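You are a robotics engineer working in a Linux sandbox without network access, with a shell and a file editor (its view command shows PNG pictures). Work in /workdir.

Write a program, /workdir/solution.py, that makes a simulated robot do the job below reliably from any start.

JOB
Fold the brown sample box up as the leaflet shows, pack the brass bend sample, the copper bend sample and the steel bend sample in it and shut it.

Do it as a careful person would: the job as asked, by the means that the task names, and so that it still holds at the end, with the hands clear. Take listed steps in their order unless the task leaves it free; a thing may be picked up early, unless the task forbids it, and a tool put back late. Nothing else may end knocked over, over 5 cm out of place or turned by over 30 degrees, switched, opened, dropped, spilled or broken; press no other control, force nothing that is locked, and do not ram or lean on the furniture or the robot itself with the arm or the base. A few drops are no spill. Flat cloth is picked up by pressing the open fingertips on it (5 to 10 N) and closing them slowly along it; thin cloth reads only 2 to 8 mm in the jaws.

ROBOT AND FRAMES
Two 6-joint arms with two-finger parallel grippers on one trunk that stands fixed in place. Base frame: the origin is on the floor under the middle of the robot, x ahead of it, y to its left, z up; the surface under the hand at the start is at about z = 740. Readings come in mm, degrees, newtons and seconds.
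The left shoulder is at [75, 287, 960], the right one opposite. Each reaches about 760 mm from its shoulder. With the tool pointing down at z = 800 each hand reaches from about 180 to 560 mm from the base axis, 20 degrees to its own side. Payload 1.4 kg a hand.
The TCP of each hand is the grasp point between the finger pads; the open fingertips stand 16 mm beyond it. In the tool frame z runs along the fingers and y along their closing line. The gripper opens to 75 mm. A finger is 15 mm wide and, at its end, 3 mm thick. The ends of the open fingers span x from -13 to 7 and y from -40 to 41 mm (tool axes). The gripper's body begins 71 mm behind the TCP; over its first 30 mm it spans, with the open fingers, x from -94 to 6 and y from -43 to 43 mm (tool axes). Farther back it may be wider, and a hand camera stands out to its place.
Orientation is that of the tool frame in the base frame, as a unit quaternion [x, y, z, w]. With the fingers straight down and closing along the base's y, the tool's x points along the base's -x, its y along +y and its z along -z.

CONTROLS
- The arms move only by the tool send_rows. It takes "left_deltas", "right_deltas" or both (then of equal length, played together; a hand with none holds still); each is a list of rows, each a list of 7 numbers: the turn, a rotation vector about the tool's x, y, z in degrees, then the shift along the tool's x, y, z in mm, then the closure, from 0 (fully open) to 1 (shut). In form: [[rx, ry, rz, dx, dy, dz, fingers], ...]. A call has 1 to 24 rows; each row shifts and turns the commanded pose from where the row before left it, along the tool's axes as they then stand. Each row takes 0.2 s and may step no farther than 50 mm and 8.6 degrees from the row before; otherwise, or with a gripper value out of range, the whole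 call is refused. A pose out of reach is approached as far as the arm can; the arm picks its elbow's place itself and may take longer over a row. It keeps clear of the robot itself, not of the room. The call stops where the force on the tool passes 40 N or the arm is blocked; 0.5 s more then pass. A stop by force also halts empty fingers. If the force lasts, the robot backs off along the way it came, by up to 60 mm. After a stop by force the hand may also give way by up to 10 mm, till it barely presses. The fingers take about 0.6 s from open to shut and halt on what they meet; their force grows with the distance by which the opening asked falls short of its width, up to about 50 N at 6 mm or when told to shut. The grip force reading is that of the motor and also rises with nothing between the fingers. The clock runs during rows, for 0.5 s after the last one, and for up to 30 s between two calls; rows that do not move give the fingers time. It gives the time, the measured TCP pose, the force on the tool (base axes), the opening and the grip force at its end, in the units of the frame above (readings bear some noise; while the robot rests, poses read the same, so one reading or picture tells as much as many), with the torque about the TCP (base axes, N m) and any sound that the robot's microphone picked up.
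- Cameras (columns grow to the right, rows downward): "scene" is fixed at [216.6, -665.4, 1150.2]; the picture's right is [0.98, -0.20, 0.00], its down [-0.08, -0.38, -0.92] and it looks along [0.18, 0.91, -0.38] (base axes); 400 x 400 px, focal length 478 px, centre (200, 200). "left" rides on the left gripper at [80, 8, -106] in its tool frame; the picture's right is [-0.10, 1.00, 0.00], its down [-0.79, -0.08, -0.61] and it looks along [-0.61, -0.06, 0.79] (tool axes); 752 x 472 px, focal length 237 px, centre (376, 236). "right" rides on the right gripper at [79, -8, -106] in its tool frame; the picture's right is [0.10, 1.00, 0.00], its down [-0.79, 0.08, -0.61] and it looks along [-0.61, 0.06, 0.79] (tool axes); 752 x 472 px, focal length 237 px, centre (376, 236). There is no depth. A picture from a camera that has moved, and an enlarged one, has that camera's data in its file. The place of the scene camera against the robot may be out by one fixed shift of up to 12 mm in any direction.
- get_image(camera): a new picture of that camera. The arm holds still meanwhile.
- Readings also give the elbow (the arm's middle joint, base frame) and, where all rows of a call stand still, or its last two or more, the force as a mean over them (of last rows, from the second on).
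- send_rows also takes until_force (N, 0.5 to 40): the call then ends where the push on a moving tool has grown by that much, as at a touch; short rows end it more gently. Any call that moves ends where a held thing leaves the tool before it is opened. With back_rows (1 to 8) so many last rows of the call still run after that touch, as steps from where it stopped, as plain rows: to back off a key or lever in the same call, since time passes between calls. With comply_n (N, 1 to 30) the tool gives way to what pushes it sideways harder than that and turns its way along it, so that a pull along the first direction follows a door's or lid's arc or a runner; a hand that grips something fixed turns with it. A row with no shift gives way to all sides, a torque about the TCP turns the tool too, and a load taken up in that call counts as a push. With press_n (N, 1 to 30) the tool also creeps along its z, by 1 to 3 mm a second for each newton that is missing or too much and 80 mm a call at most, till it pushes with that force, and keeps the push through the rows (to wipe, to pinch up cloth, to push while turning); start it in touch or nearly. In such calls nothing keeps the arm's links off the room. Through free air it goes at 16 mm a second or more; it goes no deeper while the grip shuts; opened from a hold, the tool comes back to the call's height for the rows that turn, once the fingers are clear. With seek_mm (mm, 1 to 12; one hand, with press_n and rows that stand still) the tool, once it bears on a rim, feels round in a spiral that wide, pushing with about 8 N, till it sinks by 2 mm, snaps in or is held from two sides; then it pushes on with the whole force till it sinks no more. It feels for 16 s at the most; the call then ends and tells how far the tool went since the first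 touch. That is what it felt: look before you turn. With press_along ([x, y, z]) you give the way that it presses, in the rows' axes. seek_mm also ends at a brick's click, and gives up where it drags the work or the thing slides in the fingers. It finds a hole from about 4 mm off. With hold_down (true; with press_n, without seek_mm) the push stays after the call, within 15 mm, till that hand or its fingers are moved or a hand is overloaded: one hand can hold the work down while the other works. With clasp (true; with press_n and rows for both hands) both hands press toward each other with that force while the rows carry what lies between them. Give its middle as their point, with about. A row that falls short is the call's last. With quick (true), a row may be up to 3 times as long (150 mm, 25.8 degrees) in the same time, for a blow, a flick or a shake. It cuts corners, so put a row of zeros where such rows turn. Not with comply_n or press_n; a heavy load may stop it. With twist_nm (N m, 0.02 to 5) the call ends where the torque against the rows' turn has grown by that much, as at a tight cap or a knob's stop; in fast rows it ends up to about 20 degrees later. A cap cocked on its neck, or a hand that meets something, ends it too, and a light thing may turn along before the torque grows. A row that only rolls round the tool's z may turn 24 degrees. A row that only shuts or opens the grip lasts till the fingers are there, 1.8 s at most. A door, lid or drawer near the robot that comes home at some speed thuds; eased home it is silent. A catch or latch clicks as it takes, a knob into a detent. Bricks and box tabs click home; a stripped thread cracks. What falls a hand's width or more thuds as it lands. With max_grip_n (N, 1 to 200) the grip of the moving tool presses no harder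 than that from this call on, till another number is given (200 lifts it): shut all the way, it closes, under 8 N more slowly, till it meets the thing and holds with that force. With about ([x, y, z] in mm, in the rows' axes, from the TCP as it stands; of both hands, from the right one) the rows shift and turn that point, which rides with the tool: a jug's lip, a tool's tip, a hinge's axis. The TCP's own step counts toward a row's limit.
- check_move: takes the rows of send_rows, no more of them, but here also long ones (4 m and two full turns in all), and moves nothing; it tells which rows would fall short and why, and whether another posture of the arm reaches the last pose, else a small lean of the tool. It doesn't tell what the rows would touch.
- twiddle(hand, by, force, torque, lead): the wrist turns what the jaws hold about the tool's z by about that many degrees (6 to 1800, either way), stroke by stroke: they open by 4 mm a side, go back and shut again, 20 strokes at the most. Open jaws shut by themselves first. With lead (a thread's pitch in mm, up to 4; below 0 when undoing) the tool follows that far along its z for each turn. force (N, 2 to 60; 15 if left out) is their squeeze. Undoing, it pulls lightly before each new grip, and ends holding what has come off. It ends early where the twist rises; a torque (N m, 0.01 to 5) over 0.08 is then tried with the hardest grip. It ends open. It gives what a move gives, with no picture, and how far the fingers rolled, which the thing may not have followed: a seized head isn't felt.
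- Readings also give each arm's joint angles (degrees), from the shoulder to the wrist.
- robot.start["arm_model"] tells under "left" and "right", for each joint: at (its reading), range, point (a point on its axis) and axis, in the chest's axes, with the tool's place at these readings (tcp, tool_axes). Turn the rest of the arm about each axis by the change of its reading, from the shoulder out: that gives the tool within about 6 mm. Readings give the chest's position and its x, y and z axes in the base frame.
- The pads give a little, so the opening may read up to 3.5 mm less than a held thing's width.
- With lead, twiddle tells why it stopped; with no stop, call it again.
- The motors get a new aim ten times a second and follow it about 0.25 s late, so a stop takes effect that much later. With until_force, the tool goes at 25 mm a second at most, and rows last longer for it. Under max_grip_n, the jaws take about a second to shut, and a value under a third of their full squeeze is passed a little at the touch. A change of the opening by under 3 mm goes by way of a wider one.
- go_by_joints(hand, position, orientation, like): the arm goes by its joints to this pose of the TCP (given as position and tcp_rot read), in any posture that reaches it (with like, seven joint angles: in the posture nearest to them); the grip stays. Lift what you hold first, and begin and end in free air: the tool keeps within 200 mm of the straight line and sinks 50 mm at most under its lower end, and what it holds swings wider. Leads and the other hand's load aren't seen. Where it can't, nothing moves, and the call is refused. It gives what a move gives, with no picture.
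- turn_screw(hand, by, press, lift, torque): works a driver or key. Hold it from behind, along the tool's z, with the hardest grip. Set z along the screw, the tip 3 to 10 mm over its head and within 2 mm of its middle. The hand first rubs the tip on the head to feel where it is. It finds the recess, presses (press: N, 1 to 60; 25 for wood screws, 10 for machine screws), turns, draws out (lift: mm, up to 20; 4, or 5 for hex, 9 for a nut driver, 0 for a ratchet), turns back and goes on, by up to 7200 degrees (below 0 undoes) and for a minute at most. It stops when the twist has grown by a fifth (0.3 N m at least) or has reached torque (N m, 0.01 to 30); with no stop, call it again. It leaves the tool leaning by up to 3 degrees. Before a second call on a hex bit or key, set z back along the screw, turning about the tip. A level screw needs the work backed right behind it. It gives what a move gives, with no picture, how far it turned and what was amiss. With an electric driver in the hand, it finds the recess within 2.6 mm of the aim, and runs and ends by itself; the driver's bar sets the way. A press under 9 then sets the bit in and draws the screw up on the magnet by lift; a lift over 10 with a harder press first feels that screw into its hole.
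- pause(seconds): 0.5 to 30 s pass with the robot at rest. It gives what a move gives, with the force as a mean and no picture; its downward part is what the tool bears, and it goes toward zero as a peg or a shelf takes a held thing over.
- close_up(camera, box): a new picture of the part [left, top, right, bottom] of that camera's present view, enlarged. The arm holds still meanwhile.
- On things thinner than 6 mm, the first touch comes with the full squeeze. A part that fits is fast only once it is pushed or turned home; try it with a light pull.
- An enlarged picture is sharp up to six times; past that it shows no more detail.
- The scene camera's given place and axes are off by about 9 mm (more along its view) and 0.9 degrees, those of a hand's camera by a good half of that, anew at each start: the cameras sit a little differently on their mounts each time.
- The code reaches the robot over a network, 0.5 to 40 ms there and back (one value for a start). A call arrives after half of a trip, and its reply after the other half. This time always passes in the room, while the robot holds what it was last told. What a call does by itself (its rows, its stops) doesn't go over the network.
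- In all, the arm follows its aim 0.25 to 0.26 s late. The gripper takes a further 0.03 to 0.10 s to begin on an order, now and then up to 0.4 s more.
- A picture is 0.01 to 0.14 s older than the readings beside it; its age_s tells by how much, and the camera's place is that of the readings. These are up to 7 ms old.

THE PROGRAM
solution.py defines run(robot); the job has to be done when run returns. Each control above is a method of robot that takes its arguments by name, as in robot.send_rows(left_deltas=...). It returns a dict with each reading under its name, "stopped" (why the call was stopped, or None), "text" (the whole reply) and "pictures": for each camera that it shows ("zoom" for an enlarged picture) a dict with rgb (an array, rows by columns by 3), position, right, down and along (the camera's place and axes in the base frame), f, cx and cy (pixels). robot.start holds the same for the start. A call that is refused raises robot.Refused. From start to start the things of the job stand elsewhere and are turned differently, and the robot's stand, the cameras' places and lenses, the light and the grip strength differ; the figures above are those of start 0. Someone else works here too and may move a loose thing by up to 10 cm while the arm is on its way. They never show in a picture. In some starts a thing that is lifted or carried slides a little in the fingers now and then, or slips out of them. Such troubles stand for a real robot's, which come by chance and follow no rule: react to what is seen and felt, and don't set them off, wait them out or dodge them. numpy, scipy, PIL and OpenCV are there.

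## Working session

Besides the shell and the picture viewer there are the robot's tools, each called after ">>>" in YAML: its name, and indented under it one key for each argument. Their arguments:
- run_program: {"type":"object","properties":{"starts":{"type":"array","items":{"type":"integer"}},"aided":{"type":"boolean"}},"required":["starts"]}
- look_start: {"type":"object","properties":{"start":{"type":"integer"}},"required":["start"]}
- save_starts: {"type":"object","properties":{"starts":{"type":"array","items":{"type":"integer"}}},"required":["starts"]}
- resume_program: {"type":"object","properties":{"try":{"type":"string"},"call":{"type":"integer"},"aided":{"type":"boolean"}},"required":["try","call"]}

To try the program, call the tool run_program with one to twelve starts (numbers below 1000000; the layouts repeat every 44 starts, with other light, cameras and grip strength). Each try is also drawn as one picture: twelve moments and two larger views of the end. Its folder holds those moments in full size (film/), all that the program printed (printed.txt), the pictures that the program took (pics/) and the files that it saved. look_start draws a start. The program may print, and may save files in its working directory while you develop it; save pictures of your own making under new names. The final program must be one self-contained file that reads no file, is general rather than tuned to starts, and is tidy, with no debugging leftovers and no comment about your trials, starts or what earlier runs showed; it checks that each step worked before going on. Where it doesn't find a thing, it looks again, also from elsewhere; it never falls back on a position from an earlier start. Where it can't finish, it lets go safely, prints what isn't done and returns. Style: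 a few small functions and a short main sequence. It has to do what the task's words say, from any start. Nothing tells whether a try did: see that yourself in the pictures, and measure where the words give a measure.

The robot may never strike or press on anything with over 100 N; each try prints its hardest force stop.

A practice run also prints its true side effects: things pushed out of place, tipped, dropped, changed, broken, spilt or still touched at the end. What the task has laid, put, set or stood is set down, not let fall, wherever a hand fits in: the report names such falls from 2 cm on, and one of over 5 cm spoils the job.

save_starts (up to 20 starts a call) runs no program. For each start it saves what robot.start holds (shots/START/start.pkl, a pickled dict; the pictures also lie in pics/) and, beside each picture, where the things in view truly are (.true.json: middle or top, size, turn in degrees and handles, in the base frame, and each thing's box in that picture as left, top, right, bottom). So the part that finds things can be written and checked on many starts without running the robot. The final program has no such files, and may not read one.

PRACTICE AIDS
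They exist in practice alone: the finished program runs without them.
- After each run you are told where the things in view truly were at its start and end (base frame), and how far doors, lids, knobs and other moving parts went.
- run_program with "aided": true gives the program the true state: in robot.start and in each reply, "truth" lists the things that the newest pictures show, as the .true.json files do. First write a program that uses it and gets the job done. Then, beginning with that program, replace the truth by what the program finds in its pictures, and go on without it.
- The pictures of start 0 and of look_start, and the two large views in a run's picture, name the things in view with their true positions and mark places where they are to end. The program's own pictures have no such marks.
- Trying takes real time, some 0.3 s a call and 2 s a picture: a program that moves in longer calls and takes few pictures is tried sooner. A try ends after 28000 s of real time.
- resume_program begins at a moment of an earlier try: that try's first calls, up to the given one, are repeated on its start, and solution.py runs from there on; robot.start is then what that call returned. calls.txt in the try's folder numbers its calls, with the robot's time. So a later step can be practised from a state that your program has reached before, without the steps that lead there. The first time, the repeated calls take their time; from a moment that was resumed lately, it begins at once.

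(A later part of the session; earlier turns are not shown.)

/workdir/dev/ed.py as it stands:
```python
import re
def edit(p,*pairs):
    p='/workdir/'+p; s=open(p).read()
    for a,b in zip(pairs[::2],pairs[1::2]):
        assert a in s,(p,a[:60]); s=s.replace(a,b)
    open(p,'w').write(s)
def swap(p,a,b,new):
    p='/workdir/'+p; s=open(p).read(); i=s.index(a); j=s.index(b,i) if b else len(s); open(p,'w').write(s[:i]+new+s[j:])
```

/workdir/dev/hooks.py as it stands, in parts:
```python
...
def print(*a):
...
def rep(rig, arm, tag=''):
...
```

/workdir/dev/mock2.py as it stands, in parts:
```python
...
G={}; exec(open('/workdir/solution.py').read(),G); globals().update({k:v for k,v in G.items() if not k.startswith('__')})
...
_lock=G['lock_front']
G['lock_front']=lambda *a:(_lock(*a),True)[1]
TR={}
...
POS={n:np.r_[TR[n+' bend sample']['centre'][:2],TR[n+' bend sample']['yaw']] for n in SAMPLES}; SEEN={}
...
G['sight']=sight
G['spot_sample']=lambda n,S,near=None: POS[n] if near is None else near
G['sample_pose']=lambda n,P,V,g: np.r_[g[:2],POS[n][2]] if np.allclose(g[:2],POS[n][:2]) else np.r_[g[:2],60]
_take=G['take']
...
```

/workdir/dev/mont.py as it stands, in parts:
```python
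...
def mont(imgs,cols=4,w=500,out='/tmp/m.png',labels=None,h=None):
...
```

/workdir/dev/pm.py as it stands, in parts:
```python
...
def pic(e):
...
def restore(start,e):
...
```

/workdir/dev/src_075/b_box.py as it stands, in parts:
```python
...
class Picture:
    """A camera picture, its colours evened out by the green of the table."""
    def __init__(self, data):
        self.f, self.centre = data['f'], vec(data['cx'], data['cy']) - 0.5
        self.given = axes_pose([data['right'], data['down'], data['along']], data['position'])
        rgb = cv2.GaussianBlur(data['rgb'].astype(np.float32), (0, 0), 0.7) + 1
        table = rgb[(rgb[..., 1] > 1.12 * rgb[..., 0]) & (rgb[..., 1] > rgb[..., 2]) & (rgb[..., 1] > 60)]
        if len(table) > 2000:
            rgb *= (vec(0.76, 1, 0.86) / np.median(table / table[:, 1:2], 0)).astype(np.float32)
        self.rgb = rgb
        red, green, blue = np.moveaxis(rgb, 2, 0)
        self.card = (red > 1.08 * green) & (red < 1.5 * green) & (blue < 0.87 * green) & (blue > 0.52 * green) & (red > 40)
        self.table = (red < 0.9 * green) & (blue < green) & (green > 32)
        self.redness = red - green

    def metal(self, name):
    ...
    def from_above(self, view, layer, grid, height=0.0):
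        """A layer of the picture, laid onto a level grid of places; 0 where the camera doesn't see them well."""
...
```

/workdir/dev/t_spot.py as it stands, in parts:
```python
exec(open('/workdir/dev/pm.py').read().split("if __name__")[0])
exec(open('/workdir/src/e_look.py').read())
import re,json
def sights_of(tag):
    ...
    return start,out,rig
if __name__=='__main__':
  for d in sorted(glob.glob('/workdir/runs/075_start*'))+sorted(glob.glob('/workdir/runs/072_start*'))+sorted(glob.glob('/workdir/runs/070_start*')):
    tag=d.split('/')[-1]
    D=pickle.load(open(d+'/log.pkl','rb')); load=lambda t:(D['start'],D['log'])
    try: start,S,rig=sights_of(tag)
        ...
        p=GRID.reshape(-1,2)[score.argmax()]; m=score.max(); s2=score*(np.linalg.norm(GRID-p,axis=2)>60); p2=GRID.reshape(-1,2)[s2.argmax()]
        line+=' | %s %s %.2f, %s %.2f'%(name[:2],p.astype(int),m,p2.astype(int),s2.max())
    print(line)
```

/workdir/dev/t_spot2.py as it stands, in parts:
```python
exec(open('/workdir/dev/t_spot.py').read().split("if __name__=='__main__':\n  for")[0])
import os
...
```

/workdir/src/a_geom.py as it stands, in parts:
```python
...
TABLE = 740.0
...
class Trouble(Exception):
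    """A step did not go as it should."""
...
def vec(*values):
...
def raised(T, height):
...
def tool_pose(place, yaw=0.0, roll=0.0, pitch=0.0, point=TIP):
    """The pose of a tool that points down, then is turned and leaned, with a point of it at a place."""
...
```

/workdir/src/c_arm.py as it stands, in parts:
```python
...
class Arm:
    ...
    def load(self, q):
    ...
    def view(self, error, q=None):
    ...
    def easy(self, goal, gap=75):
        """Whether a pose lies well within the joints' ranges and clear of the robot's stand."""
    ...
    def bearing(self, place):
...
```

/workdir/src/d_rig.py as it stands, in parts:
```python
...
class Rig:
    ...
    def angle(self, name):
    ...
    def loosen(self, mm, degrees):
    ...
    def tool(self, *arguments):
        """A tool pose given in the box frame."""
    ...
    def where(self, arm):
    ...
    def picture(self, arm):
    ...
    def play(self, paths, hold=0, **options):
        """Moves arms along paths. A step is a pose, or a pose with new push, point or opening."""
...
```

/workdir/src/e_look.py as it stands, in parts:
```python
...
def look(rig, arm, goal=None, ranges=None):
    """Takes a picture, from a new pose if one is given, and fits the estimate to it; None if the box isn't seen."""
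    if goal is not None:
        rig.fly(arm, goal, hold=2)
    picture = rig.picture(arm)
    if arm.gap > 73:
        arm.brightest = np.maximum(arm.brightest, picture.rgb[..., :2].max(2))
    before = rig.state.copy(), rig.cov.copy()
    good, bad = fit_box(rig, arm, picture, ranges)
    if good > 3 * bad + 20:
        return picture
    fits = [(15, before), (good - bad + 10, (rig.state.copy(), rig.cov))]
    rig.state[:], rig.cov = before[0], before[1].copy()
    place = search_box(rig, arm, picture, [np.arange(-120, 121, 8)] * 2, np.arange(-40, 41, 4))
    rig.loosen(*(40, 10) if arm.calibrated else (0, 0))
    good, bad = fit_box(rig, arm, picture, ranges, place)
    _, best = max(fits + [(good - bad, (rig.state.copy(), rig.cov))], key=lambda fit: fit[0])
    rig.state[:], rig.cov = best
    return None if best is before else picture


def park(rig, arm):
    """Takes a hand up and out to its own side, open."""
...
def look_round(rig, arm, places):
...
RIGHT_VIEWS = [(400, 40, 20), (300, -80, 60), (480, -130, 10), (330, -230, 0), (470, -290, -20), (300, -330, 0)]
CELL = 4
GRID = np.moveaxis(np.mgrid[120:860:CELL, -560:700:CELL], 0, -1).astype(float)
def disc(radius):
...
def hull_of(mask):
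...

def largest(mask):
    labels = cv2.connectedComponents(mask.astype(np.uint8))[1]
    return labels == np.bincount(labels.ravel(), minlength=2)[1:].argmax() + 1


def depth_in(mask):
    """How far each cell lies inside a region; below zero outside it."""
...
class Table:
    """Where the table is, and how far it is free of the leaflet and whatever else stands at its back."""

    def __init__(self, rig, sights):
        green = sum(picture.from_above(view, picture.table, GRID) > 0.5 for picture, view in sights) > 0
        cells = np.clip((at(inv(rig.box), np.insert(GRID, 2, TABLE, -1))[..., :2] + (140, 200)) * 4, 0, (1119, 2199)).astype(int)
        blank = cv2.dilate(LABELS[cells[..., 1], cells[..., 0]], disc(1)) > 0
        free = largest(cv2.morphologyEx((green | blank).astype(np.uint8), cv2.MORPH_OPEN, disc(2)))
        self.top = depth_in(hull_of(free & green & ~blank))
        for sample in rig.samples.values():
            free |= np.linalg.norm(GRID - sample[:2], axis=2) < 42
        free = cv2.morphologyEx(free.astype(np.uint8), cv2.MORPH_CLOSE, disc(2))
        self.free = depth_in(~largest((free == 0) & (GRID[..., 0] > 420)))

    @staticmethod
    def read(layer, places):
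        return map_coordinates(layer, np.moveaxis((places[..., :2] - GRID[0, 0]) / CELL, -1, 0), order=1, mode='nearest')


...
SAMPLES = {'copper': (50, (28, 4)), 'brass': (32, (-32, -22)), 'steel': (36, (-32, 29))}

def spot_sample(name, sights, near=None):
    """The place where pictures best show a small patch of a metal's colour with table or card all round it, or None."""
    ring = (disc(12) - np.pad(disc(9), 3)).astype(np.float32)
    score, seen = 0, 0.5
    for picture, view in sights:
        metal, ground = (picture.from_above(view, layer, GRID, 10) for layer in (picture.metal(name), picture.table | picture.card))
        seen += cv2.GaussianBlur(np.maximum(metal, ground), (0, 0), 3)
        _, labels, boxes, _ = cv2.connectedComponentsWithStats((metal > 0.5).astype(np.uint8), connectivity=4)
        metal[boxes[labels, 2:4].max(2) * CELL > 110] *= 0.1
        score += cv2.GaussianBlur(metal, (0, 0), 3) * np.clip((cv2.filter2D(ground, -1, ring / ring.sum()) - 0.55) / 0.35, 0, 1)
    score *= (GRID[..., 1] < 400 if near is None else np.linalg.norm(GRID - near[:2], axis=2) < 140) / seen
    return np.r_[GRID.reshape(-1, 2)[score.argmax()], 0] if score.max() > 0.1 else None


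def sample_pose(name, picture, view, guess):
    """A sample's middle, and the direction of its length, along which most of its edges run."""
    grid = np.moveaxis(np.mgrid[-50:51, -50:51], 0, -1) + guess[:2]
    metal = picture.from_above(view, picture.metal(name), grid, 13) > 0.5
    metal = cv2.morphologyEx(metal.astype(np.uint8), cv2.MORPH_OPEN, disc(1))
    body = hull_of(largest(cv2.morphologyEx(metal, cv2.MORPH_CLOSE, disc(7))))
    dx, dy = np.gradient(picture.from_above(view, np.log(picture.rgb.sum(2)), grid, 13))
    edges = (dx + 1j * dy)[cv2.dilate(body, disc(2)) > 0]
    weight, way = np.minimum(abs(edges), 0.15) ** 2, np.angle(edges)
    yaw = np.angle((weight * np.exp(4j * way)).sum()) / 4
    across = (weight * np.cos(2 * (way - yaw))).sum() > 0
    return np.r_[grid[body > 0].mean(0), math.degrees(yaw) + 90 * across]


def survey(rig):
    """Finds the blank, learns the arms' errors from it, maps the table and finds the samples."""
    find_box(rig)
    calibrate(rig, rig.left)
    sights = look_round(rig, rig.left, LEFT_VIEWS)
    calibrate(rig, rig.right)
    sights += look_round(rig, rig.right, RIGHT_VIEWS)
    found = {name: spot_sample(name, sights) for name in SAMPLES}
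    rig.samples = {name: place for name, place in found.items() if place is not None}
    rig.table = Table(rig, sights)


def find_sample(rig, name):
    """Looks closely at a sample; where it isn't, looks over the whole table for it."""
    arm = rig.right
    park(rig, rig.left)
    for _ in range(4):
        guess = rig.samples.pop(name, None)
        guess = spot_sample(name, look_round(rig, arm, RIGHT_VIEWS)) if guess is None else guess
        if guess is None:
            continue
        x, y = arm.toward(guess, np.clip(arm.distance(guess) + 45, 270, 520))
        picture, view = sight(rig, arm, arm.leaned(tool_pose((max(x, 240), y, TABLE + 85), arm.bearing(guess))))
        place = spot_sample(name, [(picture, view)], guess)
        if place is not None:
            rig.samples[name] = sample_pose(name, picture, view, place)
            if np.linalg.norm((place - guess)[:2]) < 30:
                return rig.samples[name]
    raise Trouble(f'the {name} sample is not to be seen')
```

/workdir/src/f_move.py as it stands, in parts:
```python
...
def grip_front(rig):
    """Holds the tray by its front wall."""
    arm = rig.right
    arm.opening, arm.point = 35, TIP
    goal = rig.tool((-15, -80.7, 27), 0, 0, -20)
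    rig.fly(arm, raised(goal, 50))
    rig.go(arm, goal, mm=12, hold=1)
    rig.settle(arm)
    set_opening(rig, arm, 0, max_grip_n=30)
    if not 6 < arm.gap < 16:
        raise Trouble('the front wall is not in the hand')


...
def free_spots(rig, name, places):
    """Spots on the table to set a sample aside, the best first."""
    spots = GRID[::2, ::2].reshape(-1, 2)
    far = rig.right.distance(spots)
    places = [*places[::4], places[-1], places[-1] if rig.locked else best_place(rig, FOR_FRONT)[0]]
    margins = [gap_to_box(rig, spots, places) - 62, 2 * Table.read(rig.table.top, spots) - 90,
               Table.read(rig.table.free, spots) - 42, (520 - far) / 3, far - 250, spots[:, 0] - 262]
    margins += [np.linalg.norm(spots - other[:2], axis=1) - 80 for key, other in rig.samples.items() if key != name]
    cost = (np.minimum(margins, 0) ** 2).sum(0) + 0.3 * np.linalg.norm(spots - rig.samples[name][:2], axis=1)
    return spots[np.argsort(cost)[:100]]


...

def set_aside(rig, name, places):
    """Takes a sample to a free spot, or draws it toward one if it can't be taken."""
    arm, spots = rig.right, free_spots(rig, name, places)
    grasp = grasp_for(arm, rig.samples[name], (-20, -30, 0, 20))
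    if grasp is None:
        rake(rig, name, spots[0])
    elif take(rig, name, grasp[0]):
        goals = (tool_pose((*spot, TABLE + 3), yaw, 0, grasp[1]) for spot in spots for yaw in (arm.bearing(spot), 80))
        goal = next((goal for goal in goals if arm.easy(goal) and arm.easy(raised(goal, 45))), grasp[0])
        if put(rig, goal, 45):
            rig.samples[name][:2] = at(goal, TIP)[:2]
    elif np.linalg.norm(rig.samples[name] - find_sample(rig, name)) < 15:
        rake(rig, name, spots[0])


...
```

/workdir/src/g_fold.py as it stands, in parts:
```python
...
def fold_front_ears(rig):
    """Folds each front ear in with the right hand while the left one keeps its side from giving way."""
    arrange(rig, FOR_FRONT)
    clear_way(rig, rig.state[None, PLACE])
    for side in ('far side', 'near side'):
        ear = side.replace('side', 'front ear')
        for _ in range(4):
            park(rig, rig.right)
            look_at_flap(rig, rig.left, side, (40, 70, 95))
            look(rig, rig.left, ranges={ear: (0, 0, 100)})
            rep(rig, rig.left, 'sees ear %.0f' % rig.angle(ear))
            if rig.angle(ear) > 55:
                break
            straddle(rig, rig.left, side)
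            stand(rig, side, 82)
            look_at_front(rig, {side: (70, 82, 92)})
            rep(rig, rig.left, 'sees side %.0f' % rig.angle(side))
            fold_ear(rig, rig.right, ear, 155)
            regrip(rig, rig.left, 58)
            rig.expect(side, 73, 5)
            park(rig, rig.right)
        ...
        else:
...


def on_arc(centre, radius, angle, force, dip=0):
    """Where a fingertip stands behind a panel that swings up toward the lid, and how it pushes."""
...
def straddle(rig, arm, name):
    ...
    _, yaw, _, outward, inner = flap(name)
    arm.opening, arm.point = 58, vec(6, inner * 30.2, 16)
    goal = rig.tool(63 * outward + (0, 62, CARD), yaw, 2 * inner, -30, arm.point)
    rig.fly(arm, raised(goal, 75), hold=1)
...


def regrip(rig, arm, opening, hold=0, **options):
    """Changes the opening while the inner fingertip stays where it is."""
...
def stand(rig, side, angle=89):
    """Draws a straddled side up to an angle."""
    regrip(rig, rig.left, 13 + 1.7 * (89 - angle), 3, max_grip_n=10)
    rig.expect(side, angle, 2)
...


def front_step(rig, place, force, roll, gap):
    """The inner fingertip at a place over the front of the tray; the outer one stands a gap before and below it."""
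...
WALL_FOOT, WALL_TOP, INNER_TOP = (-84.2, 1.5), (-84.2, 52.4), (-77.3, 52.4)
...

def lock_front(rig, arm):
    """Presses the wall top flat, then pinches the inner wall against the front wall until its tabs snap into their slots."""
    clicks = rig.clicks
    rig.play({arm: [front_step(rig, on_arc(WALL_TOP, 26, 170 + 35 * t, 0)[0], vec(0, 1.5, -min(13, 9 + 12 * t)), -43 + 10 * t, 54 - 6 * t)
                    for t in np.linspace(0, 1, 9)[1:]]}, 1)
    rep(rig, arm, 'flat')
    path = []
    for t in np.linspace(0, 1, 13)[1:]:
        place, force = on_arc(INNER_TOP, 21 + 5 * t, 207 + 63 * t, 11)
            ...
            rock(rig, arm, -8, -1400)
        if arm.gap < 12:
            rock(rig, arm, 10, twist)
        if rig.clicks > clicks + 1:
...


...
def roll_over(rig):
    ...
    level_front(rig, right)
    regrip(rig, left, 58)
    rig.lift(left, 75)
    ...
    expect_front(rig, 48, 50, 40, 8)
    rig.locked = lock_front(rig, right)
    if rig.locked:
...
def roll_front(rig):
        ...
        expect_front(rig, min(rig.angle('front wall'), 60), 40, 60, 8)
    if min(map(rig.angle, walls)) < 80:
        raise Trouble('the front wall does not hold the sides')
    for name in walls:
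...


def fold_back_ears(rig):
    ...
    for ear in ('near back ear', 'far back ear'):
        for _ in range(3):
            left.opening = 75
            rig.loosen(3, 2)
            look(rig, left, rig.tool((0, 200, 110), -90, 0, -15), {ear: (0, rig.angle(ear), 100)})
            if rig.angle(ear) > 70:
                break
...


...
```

View /tmp/m.png

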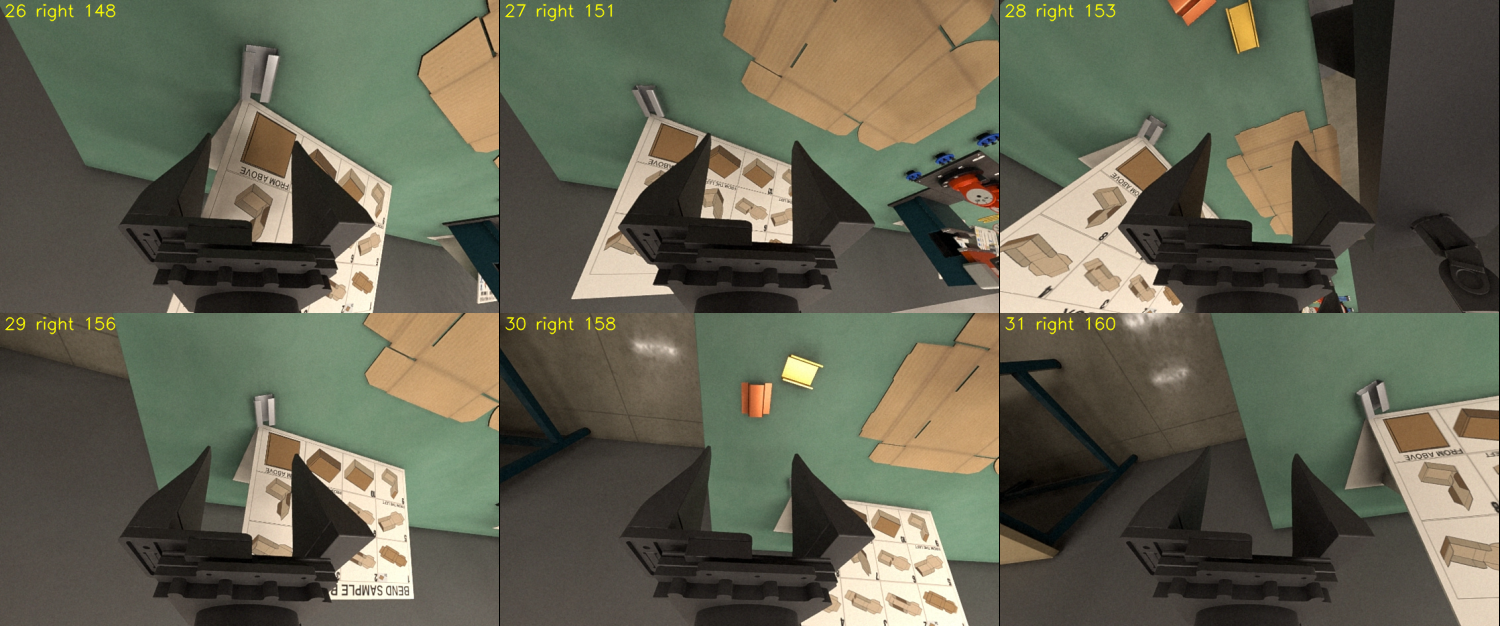

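```bash
cd /workdir && grep -B1 -A1 -E "look [a-z]+ \((13, 102|11, 99|19, 102|23, 94|16, 60|10, 51|65, 67|30, 28|60, 54)\)" runs/076_start{1,4,5,6,8,11,15,16,3,9,2}/out.txt | cut -c10-130 | head -40
python3 - <<'E'
exec(open('/workdir/dev/ed.py').read())
edit('src/e_look.py',
"""        green = sum(picture.from_above(view, picture.table, GRID) > 0.5 for picture, view in sights) > 0
""","""        green, under, white = (np.array([picture.from_above(view, getattr(picture, layer), GRID, height) > 0.5 for picture, view in sights])
                               for layer, height in (('table', 0), ('table', -30), ('white', 0)))
""",
"""        free = largest(cv2.morphologyEx((green | blank).astype(np.uint8), cv2.MORPH_OPEN, disc(2)))
        self.top = depth_in(hull_of(free & green & ~blank))
        for sample""","""        seen = largest(opened(green.any(0) | blank, 2))
        self.top = depth_in(hull_of(seen & (green & under).any(0) & ~blank))
        free = seen & (blank | (green.sum(0) > white.sum(0)))
        for sample""",
'''    """Where the table is, and how far it is free of the leaflet and whatever else stands at its back."""
''','''    """Where the table is, and how far it is free of the leaflet and whatever else stands at its back.

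    The table's rim is green too, so a place counts as its top only if there is green under it as well.
    """
''',
"""def largest(mask):""","""def opened(mask, radius):
    return cv2.morphologyEx(mask.astype(np.uint8), cv2.MORPH_OPEN, disc(radius))


def small_parts(mask):
    _, labels, boxes, _ = cv2.connectedComponentsWithStats(mask.astype(np.uint8), connectivity=4)
    return boxes[labels, 2:4].max(2) * CELL < 110


def largest(mask):""",
"""        _, labels, boxes, _ = cv2.connectedComponentsWithStats((metal > 0.5).astype(np.uint8), connectivity=4)
        metal[boxes[labels, 2:4].max(2) * CELL > 110] *= 0.1
""","""        metal[~small_parts(metal > 0.5) & ~small_parts(opened(metal > 0.5, 3))] *= 0.1
""",
"""    metal = picture.from_above(view, picture.metal(name), grid, 13) > 0.5
    metal = cv2.morphologyEx(metal.astype(np.uint8), cv2.MORPH_OPEN, disc(1))
""","""    metal = opened(picture.from_above(view, picture.metal(name), grid, 13) > 0.5, 1) * np.pad(disc(44), 6)
""")
edit('src/b_box.py',"        self.redness = red - green\n","        self.white = self.metal('steel') & (green > 100)\n        self.redness = red - green\n")
E
cat > /tmp/t.py <<'E'
exec(open('/workdir/dev/t_spot.py').read().split("if __name__=='__main__':\n  for")[0])
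start,L=load('076_start9'); I=[i for i,e in enumerate(L) if 'pic' in e]; S=[]
def scores(name,S,near=None):
    import inspect
    src=open('/workdir/src/e_look.py').read(); i=src.index('def spot_sample'); j=src.index('def sample_pose')
    g=dict(globals()); exec(src[i:j].replace("return np.r_[GRID.reshape(-1, 2)[score.argmax()], 0] if score.max() > 0.1 else None","return score"),g); s=g['spot_sample'](name,S,near)
    p=GRID.reshape(-1,2)[s.argmax()]; s2=s*(np.linalg.norm(GRID-p,axis=2)>70); return '%s %.2f, %s %.2f'%(p,s.max(),GRID.reshape(-1,2)[s2.argmax()],s2.max())
for n in range(26,33):
    e=L[I[n]]; rig=restore(start,e); S.append((Picture(pic(e)),rig.right.view(rig.state[rig.right.slots])))
print(scores('steel',S[:1],vec(519,-89)),'|',scores('steel',S[1:]), sample_pose('steel',*S[0],spot_sample('steel',S[:1],vec(519,-89))))
ims=[];lab=[]
for d in sorted(glob.glob('/workdir/runs/076_start*'))+['/workdir/runs/072_start17','/workdir/runs/072_start12','/workdir/runs/070_start10']:
    tag=d.split('/')[-1]; D=pickle.load(open(d+'/log.pkl','rb')); load=lambda t:(D['start'],D['log']); st,S,rig=sights_of(tag)
    rig.samples={n:spot_sample(n,S) for n in SAMPLES}; T=Table(rig,S); print(tag,scores('steel',S))
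    im=np.zeros(GRID.shape[:2]+(3,),np.uint8); im[T.top>0]=(60,140,60); im[T.free<0]+=np.uint8((110,60,110))
    for p in rig.samples.values(): cv2.circle(im,(int((p[1]+560)/4),int((p[0]-120)/4)),7,(255,200,0),-1)
    ims.append(im[::-1,::-1].copy()); lab.append(tag[9:])
mont(ims,cols=5,w=315,labels=lab)
E
python3 /tmp/t.py
```

```text
start4/out.txt-74 take brass h-2 g31
start4/out.txt:  look left (19, 102) [ 7.  13.1  0. ] [400.5 138.4   4.1]
start4/out.txt-128 drag [278.  49. -21.] > [398. 145.   0.] = [387. 146.  -8.] [394. 143.  -8.]

start16/out.txt-  look left (71, 44) [-24.    3.4  -1.1] [420.9 164.7   9.9]
start16/out.txt:  look left (65, 67) [-30.9   2.6  -0.5] [425.6 166.6  10.5]
start16/out.txt-233 inner wall 8 g66/0N:8 g56/3N:30 -> 9 (seen 4) [421 165  10]

start16/out.txt-350 half l 100,34,30 F-9,-2,-1 g75/0 FS=49 WT=4 IW=9
start16/out.txt:  look left (60, 54) [13.2 -2.6  0. ] [378.  153.    5.5]
start16/out.txt-  look left (68, 31) [14.  -1.9  0.1] [377.4 152.1   5.7]

start16/out.txt-  look left (72, 34) [-18.5  -8.9  -0. ] [413.2 148.1   0.5]
start16/out.txt:  look left (11, 99) [21.5 65.1 -0.1] [426.2 118.8  37.9]
start16/out.txt-438 over l -47,23,27 F7,-0,-8 g75/1 NS=137 NFE=-4 NBE=-4

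start9/out.txt-413 half l -98,28,31 F7,-2,1 g75/0 NS=51 FS=72 FFE=-1 FBE=-1
start9/out.txt:  look left (10, 51) [67.2 -6.4  0. ] [328.6 144.6  -4.7]
start9/out.txt-418 over l -44,20,29 F8,1,-8 g75/0 NS=138 NFE=-6 NBE=-6

start2/out.txt-  look left (75, 20) [ 3.9 -1.1 -0. ] [384.1 160.2   0. ]
start2/out.txt:  look left (23, 94) [-0.1 17.4 -0. ] [387.2 141.7  -1.3]
start2/out.txt-592 rolled 64 80 90 l 4,20,109 F-3,1,0 g75/0 NS=71 FS=74 NFE=82 FFE=85 FW=51 WT=57 IW=4

start2/out.txt-  look left (86, 23) [1.8 1.6 0. ] [382.3 158.6  -0.1]
start2/out.txt:  look left (30, 28) [ 0.9 -1.5  0. ] [380.6 160.1  -0.1]
start2/out.txt:  look left (16, 60) [ 13.4 -56.7  -0. ] [389.9 144.3 -28.1]
start2/out.txt-  look left (66, 26) [-0.9 -2.   0. ] [382.3 160.7   0. ]

start2/out.txt-  look left (74, 35) [ 3.6 -0.1 -0. ] [377.6 161.2   0.4]
start2/out.txt:  look left (13, 102) [ 22.4 159.   -0. ] [326.9   9.1 -10.3]
start2/out.txt-696 rolled 64 81 90 l 4,21,109 F-4,1,-0 g75/0 NS=71 FS=74 NFE=82 FFE=85 FW=51 WT=57 IW=5
[ 512. -100.] 0.50, [568.  32.] 0.23 | [512. -96.] 0.55, [576.  32.] 0.21 [520.73366834 -93.94095477  21.80829371]
076_start1 [ 548. -104.] 0.65, [856.  16.] 0.10
076_start11 [ 464. -140.] 0.52, [524. 264.] 0.17
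076_start15 [ 248. -200.] 0.59, [604. 304.] 0.12
076_start16 [396. -64.] 0.54, [748.  88.] 0.04
076_start18 [ 728. -108.] 0.70, [856.  28.] 0.22
076_start2 [ 368. -232.] 0.57, [564. 396.] 0.09
076_start3 [ 268. -288.] 0.31, [580. 100.] 0.18
076_start4 [ 468. -196.] 0.69, [612. 240.] 0.12
076_start5 [ 592. -168.] 0.66, [636. -36.] 0.17
076_start6 [ 476. -208.] 0.75, [676. 392.] 0.08
076_start8 [ 296. -232.] 0.65, [ 576. -144.] 0.16
076_start9 [ 444. -144.] 0.71, [568.  24.] 0.16
072_start17 [328. -76.] 0.69, [504. 368.] 0.17
072_start12 [668. -52.] 0.62, [856. -44.] 0.16
070_start10 [636. -60.] 0.59, [672. 336.] 0.06
```

View /tmp/m.png

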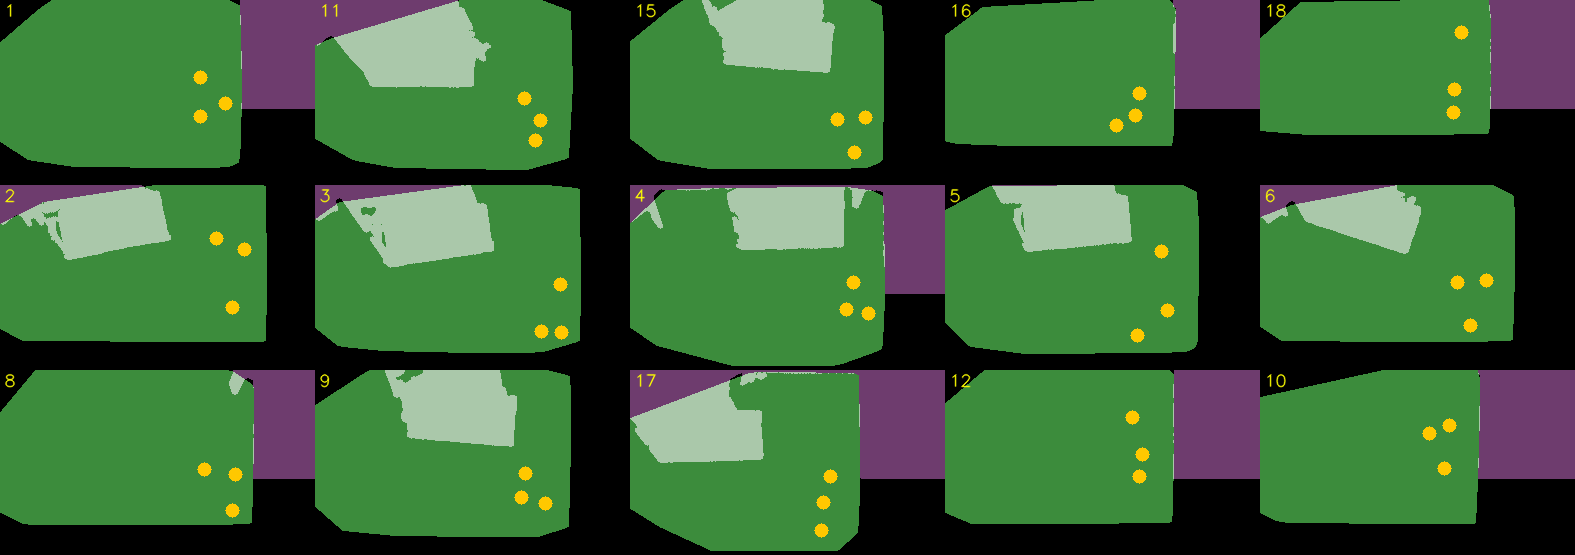

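```bash
cd /workdir && python3 - <<'E'
exec(open('/workdir/dev/ed.py').read())
edit('src/e_look.py',
"        self.free = depth_in(~largest((free == 0) & (GRID[..., 0] > 420)))","        self.free = depth_in(opened((free == 0) & (self.top > 8) & (GRID[..., 0] > 420), 2) == 0)",
"def spot_sample(name, sights, near=None):","def spot_sample(name, sights, allowed):",
"    score *= (GRID[..., 1] < 400 if near is None else np.linalg.norm(GRID - near[:2], axis=2) < 140) / seen","    score *= allowed / seen",
"spot_sample(name, sights) for name","spot_sample(name, sights, GRID[..., 1] < 400) for name",
"""    arm = rig.right
    park(rig, rig.left)
    for _ in range(4):""","""    arm, allowed = rig.right, (rig.table.free > 0) & (rig.table.top > 0) & (GRID[..., 1] < 400)
    park(rig, rig.left)
    for _ in range(4):""",
"look_round(rig, arm, RIGHT_VIEWS)) if guess","look_round(rig, arm, RIGHT_VIEWS), allowed) if guess",
"spot_sample(name, [(picture, view)], guess)","spot_sample(name, [(picture, view)], allowed & (np.linalg.norm(GRID - guess[:2], axis=2) < 140))",
'''and fits the estimate to it; None if the box isn't seen."""''','''and fits the estimate to it; None if it fits too poorly."""''',
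"""    fits = [(15, before), (good""","""    glimpsed = good > 22
    fits = [(15, before), (good""",
"""    rig.state[:], rig.cov = best
""","""    rig.state[:], rig.cov = best
    if best is before and arm.calibrated and not glimpsed:
        raise Trouble('the box is not to be seen')
""")
edit('src/f_move.py',
"Table.read(rig.table.free, spots) - 42, (520 - far) / 3, far - 250, spots[:, 0] - 262]","Table.read(rig.table.free, spots) - 55, (520 - far) / 3, (far - 300) / 2, spots[:, 0] - 280]",
"return spots[np.argsort(cost)[:100]]","return spots[np.argsort(cost)[:240:2]]",
"""        goals = (tool_pose((*spot, TABLE + 3), yaw, 0, grasp[1]) for spot in spots for yaw in (arm.bearing(spot), 80))
        goal = next((goal for goal in goals if arm.easy(goal) and arm.easy(raised(goal, 45))), grasp[0])
""","""        goal = next(ways_to_set(arm, spots, grasp[1]), grasp[0])
""",
"""def set_aside(rig, name, places):""","""def ways_to_set(arm, spots, pitch):
    \"\"\"Poses that set a sample down on one of these spots so that it can be taken again for packing.\"\"\"
    for spot in spots:
        for yaw in (arm.bearing(spot), 80):
            goal, again = (tool_pose((*spot, TABLE + 3), yaw, 0, lean) for lean in (pitch, -26))
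            if all(arm.easy(T) for T in (goal, raised(goal, 45), again)):
                yield goal


def set_aside(rig, name, places):""")
edit('src/g_fold.py',
"""    arm.opening, arm.point = 58, vec(6, inner * 30.2, 16)
    goal = rig.tool(63 * outward""","""    arm.opening, arm.point = 74, vec(6, inner * 38.2, 16)
    goal = rig.tool(47 * outward""",
"regrip(rig, rig.left, 58)","regrip(rig, rig.left, 74)","regrip(rig, left, 58)","regrip(rig, left, 74)",
"13 + 1.7 * (89 - angle)","26 + 2.2 * (89 - angle)",
'''def lock_front(rig, arm):
    """Presses the wall top flat, then pinches the inner wall against the front wall until its tabs snap into their slots."""
    clicks = rig.clicks
    rig.play({arm: [front_step(rig, on_arc(WALL_TOP, 26, 170 + 35 * t, 0)[0], vec(0, 1.5, -min(13, 9 + 12 * t)), -43 + 10 * t, 54 - 6 * t)
                    for t in np.linspace(0, 1, 9)[1:]]}, 1)
    rep(rig, arm, 'flat')
    path = []
''','''def tip_front(rig, arm):
    """Presses the wall top flat and the inner wall half down. If that rests on an ear, eases off and presses farther out."""
    def step(radius, angle, force, t):
        return front_step(rig, on_arc(WALL_TOP, radius, angle, 0)[0], vec(0, *force), -43 + 10 * t, 54 - 6 * t)

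    shares = np.linspace(0, 1, 9)[1:]
    for radius in (26, 32, 38, 42):
        rig.play({arm: [step(radius, 170 + 35 * t, (1.5, -min(13, 8 + 12 * t)), t) for t in shares]}, 1)
        rep(rig, arm, 'flat')
        if rig.where(arm)[2] < 38:
            return True
        rig.play({arm: [step(radius + 6 * t, 190 - 30 * t, (1.5 + 3.5 * t, -max(2, 13 - 18 * t)), 1 - t) for t in shares]}, 2)
        rep(rig, arm, 'eased')
    return False


def lock_front(rig, arm):
    """Pinches the inner wall against the front wall until its tabs snap into their slots."""
    path, clicks = [], rig.clicks
''',
"""        if arm.gap < 12:
""","""        if 5 < arm.gap < 12:
""",
"rig.locked = lock_front(rig, right)","rig.locked = tip_front(rig, right) and lock_front(rig, right)",
"""    if min(map(rig.angle, walls)) < 80:
""","""    if not rig.locked or rig.angle('near side') + rig.angle('far side') < 158:
""",
"""        for _ in range(3):
            left.opening = 75
            rig.loosen(3, 2)
            look(rig, left, rig.tool((0, 200, 110), -90, 0, -15), {ear: (0, rig.angle(ear), 100)})
""","""        for view in ((0, 175, 110), (0, 175, 110), (-35, 190, 110), (30, 160, 110)):
            left.opening = 75
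            rig.loosen(3, 2)
            look(rig, left, rig.tool(view, -90, 0, -15), {ear: (0, rig.angle(ear), 100)})
""")
edit('dev/mock2.py',"G['lock_front']=lambda *a:(_lock(*a),True)[1]","G['lock_front']=lambda rig,arm:(_lock(rig,arm),G['rock'](rig,arm,10,2800),True)[-1]",
"lambda n,S,near=None: POS[n] if near is None else near","lambda n,S,al: POS[n] if al.mean()>.3 else np.r_[GRID[al].mean(0),0]",
"np.allclose(g[:2],POS[n][:2])","np.allclose(g[:2],POS[n][:2],atol=15)")
s=open('/tmp/t.py').read()
s=s.replace("def scores(name,S,near=None):","def scores(name,S,near=GRID[...,1]<400):").replace("print(scores('steel',S[:1],vec","#").replace("spot_sample(n,S)","spot_sample(n,S,GRID[...,1]<400)").replace("; print(tag,scores('steel',S))","")
open('/tmp/t.py','w').write(s)
E
python3 /tmp/t.py & sh dev/mk2 y2; sh dev/sc "[(2,[(385,120,-5),(385,162,10),(413,162,-5),(413,120,10),(400,150,0)]),(4,[(420,85,8),(420,0,-8),(365,0,8),(365,85,-8),(420,85,-8),(420,0,8)])]"; for s in 3 18; do python3 dev/mock2.py $s | cut -c1-200 | head; done; wait
```

```text
2 (385, 120, -5) tip_front:br=0 lock_fron:br=0
2 (385, 162, 10)
2 (413, 162, -5)
2 (413, 120, 10)
2 (400, 150, 0)
4 (420, 85, 8)
4 (420, 0, -8)
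4 (365, 0, 8)
4 (365, 85, -8)
4 (420, 85, -8)
4 (420, 0, 8)
time 795.200000000001
attempt>survey>calibrate>look J4 left 3
attempt>raise_sides>bend>curl>look_at_flap>look J4 left 6
attempt>crease_lid>bend>curl>look_at_flap>look J4 left 6
time 423.4000000000003
attempt>survey>calibrate>look J4 left 1
```

View /tmp/m.png

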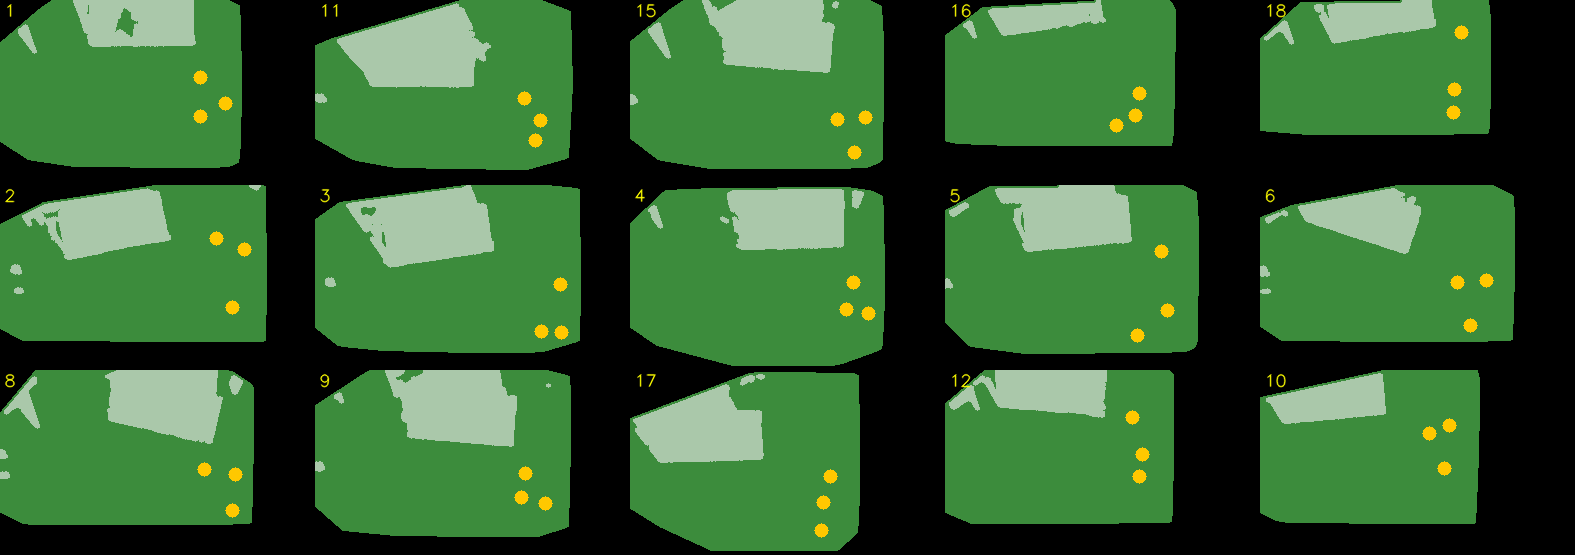

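```bash
cd /workdir && wc -l src/*.py solution.py && (timeout 500 python3 dev/mock2.py 18; tail -30 /tmp/out.txt)
```

```text
    95 src/a_geom.py
   189 src/b_box.py
   147 src/c_arm.py
   280 src/d_rig.py
   205 src/e_look.py
   297 src/f_move.py
   423 src/g_fold.py
   136 src/h_lid.py
    54 src/i_main.py
  1933 solution.py
  3759 total
time 423.4000000000003
attempt>survey>calibrate>look J4 left 1
1 (385, 140, -8)
1 (410, 190, 10)
146 drag [472. 141.  15.] > [398. 145.   0.] = [394. 145.  -3.] [0. 0. 0.]
484 tow [394. 145.  -3.] > [393.  40.   0.] = [393.  40.   0.]
103 drag [460. 100.  17.] > [398. 145.   0.] = [395. 147.  -3.] [0. 0. 0.]
439 tow [395. 147.  -3.] > [393.  40.   0.] = [393.  40.   0.]
100 drag [396. 169.  -8.] > [398. 145.   0.] = [398. 145.   3.] [0. 0. 0.]
434 tow [398. 145.   3.] > [393.  40.   0.] = [393.  40.   0.]
123 drag [469.  79.  14.] > [410. 145.   0.] = [407. 148.  -3.] [0. 0. 0.]
459 tow [407. 148.  -3.] > [413.  40.   0.] = [413.  40.   0.]
551 rake steel [727. -99.  60.] [ 560. -152.]
123 drag [469.  79.  14.] > [410. 145.   0.] = [407. 148.  -3.] [0. 0. 0.]
459 tow [407. 148.  -3.] > [413.  40.   0.] = [413.  40.   0.]
551 rake steel [727. -99.  60.] [ 560. -152.]
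85 drag [336. 189.  27.] > [398. 145.   0.] = [402. 142.  -3.] [0. 0. 0.]
404 tow [402. 142.  -3.] > [393.  40.   0.] = [393.  40.   0.]
raise_sides: the brass sample stays in the way
   at 170 raise_sides:1358>bend:1297>arrange:1059>clear_way:1183 [469.  79.  14.] 
raise_sides: the copper sample stays in the way
   at 297 raise_sides:1358>bend:1297>arrange:1059>clear_way:1183 [469.  79.  14.] 
raise_sides: the copper sample stays in the way
   at 423 raise_sides:1358>bend:1297>arrange:1059>clear_way:1183 [469.  79.  14.] 
GAVE UP 
raise_sides: the brass sample stays in the way
   at 170 raise_sides:1358>bend:1297>arrange:1059>clear_way:1183 [469.  79.  14.] 
raise_sides: the copper sample stays in the way
   at 297 raise_sides:1358>bend:1297>arrange:1059>clear_way:1183 [469.  79.  14.] 
raise_sides: the copper sample stays in the way
   at 423 raise_sides:1358>bend:1297>arrange:1059>clear_way:1183 [469.  79.  14.] 
GAVE UP 
```

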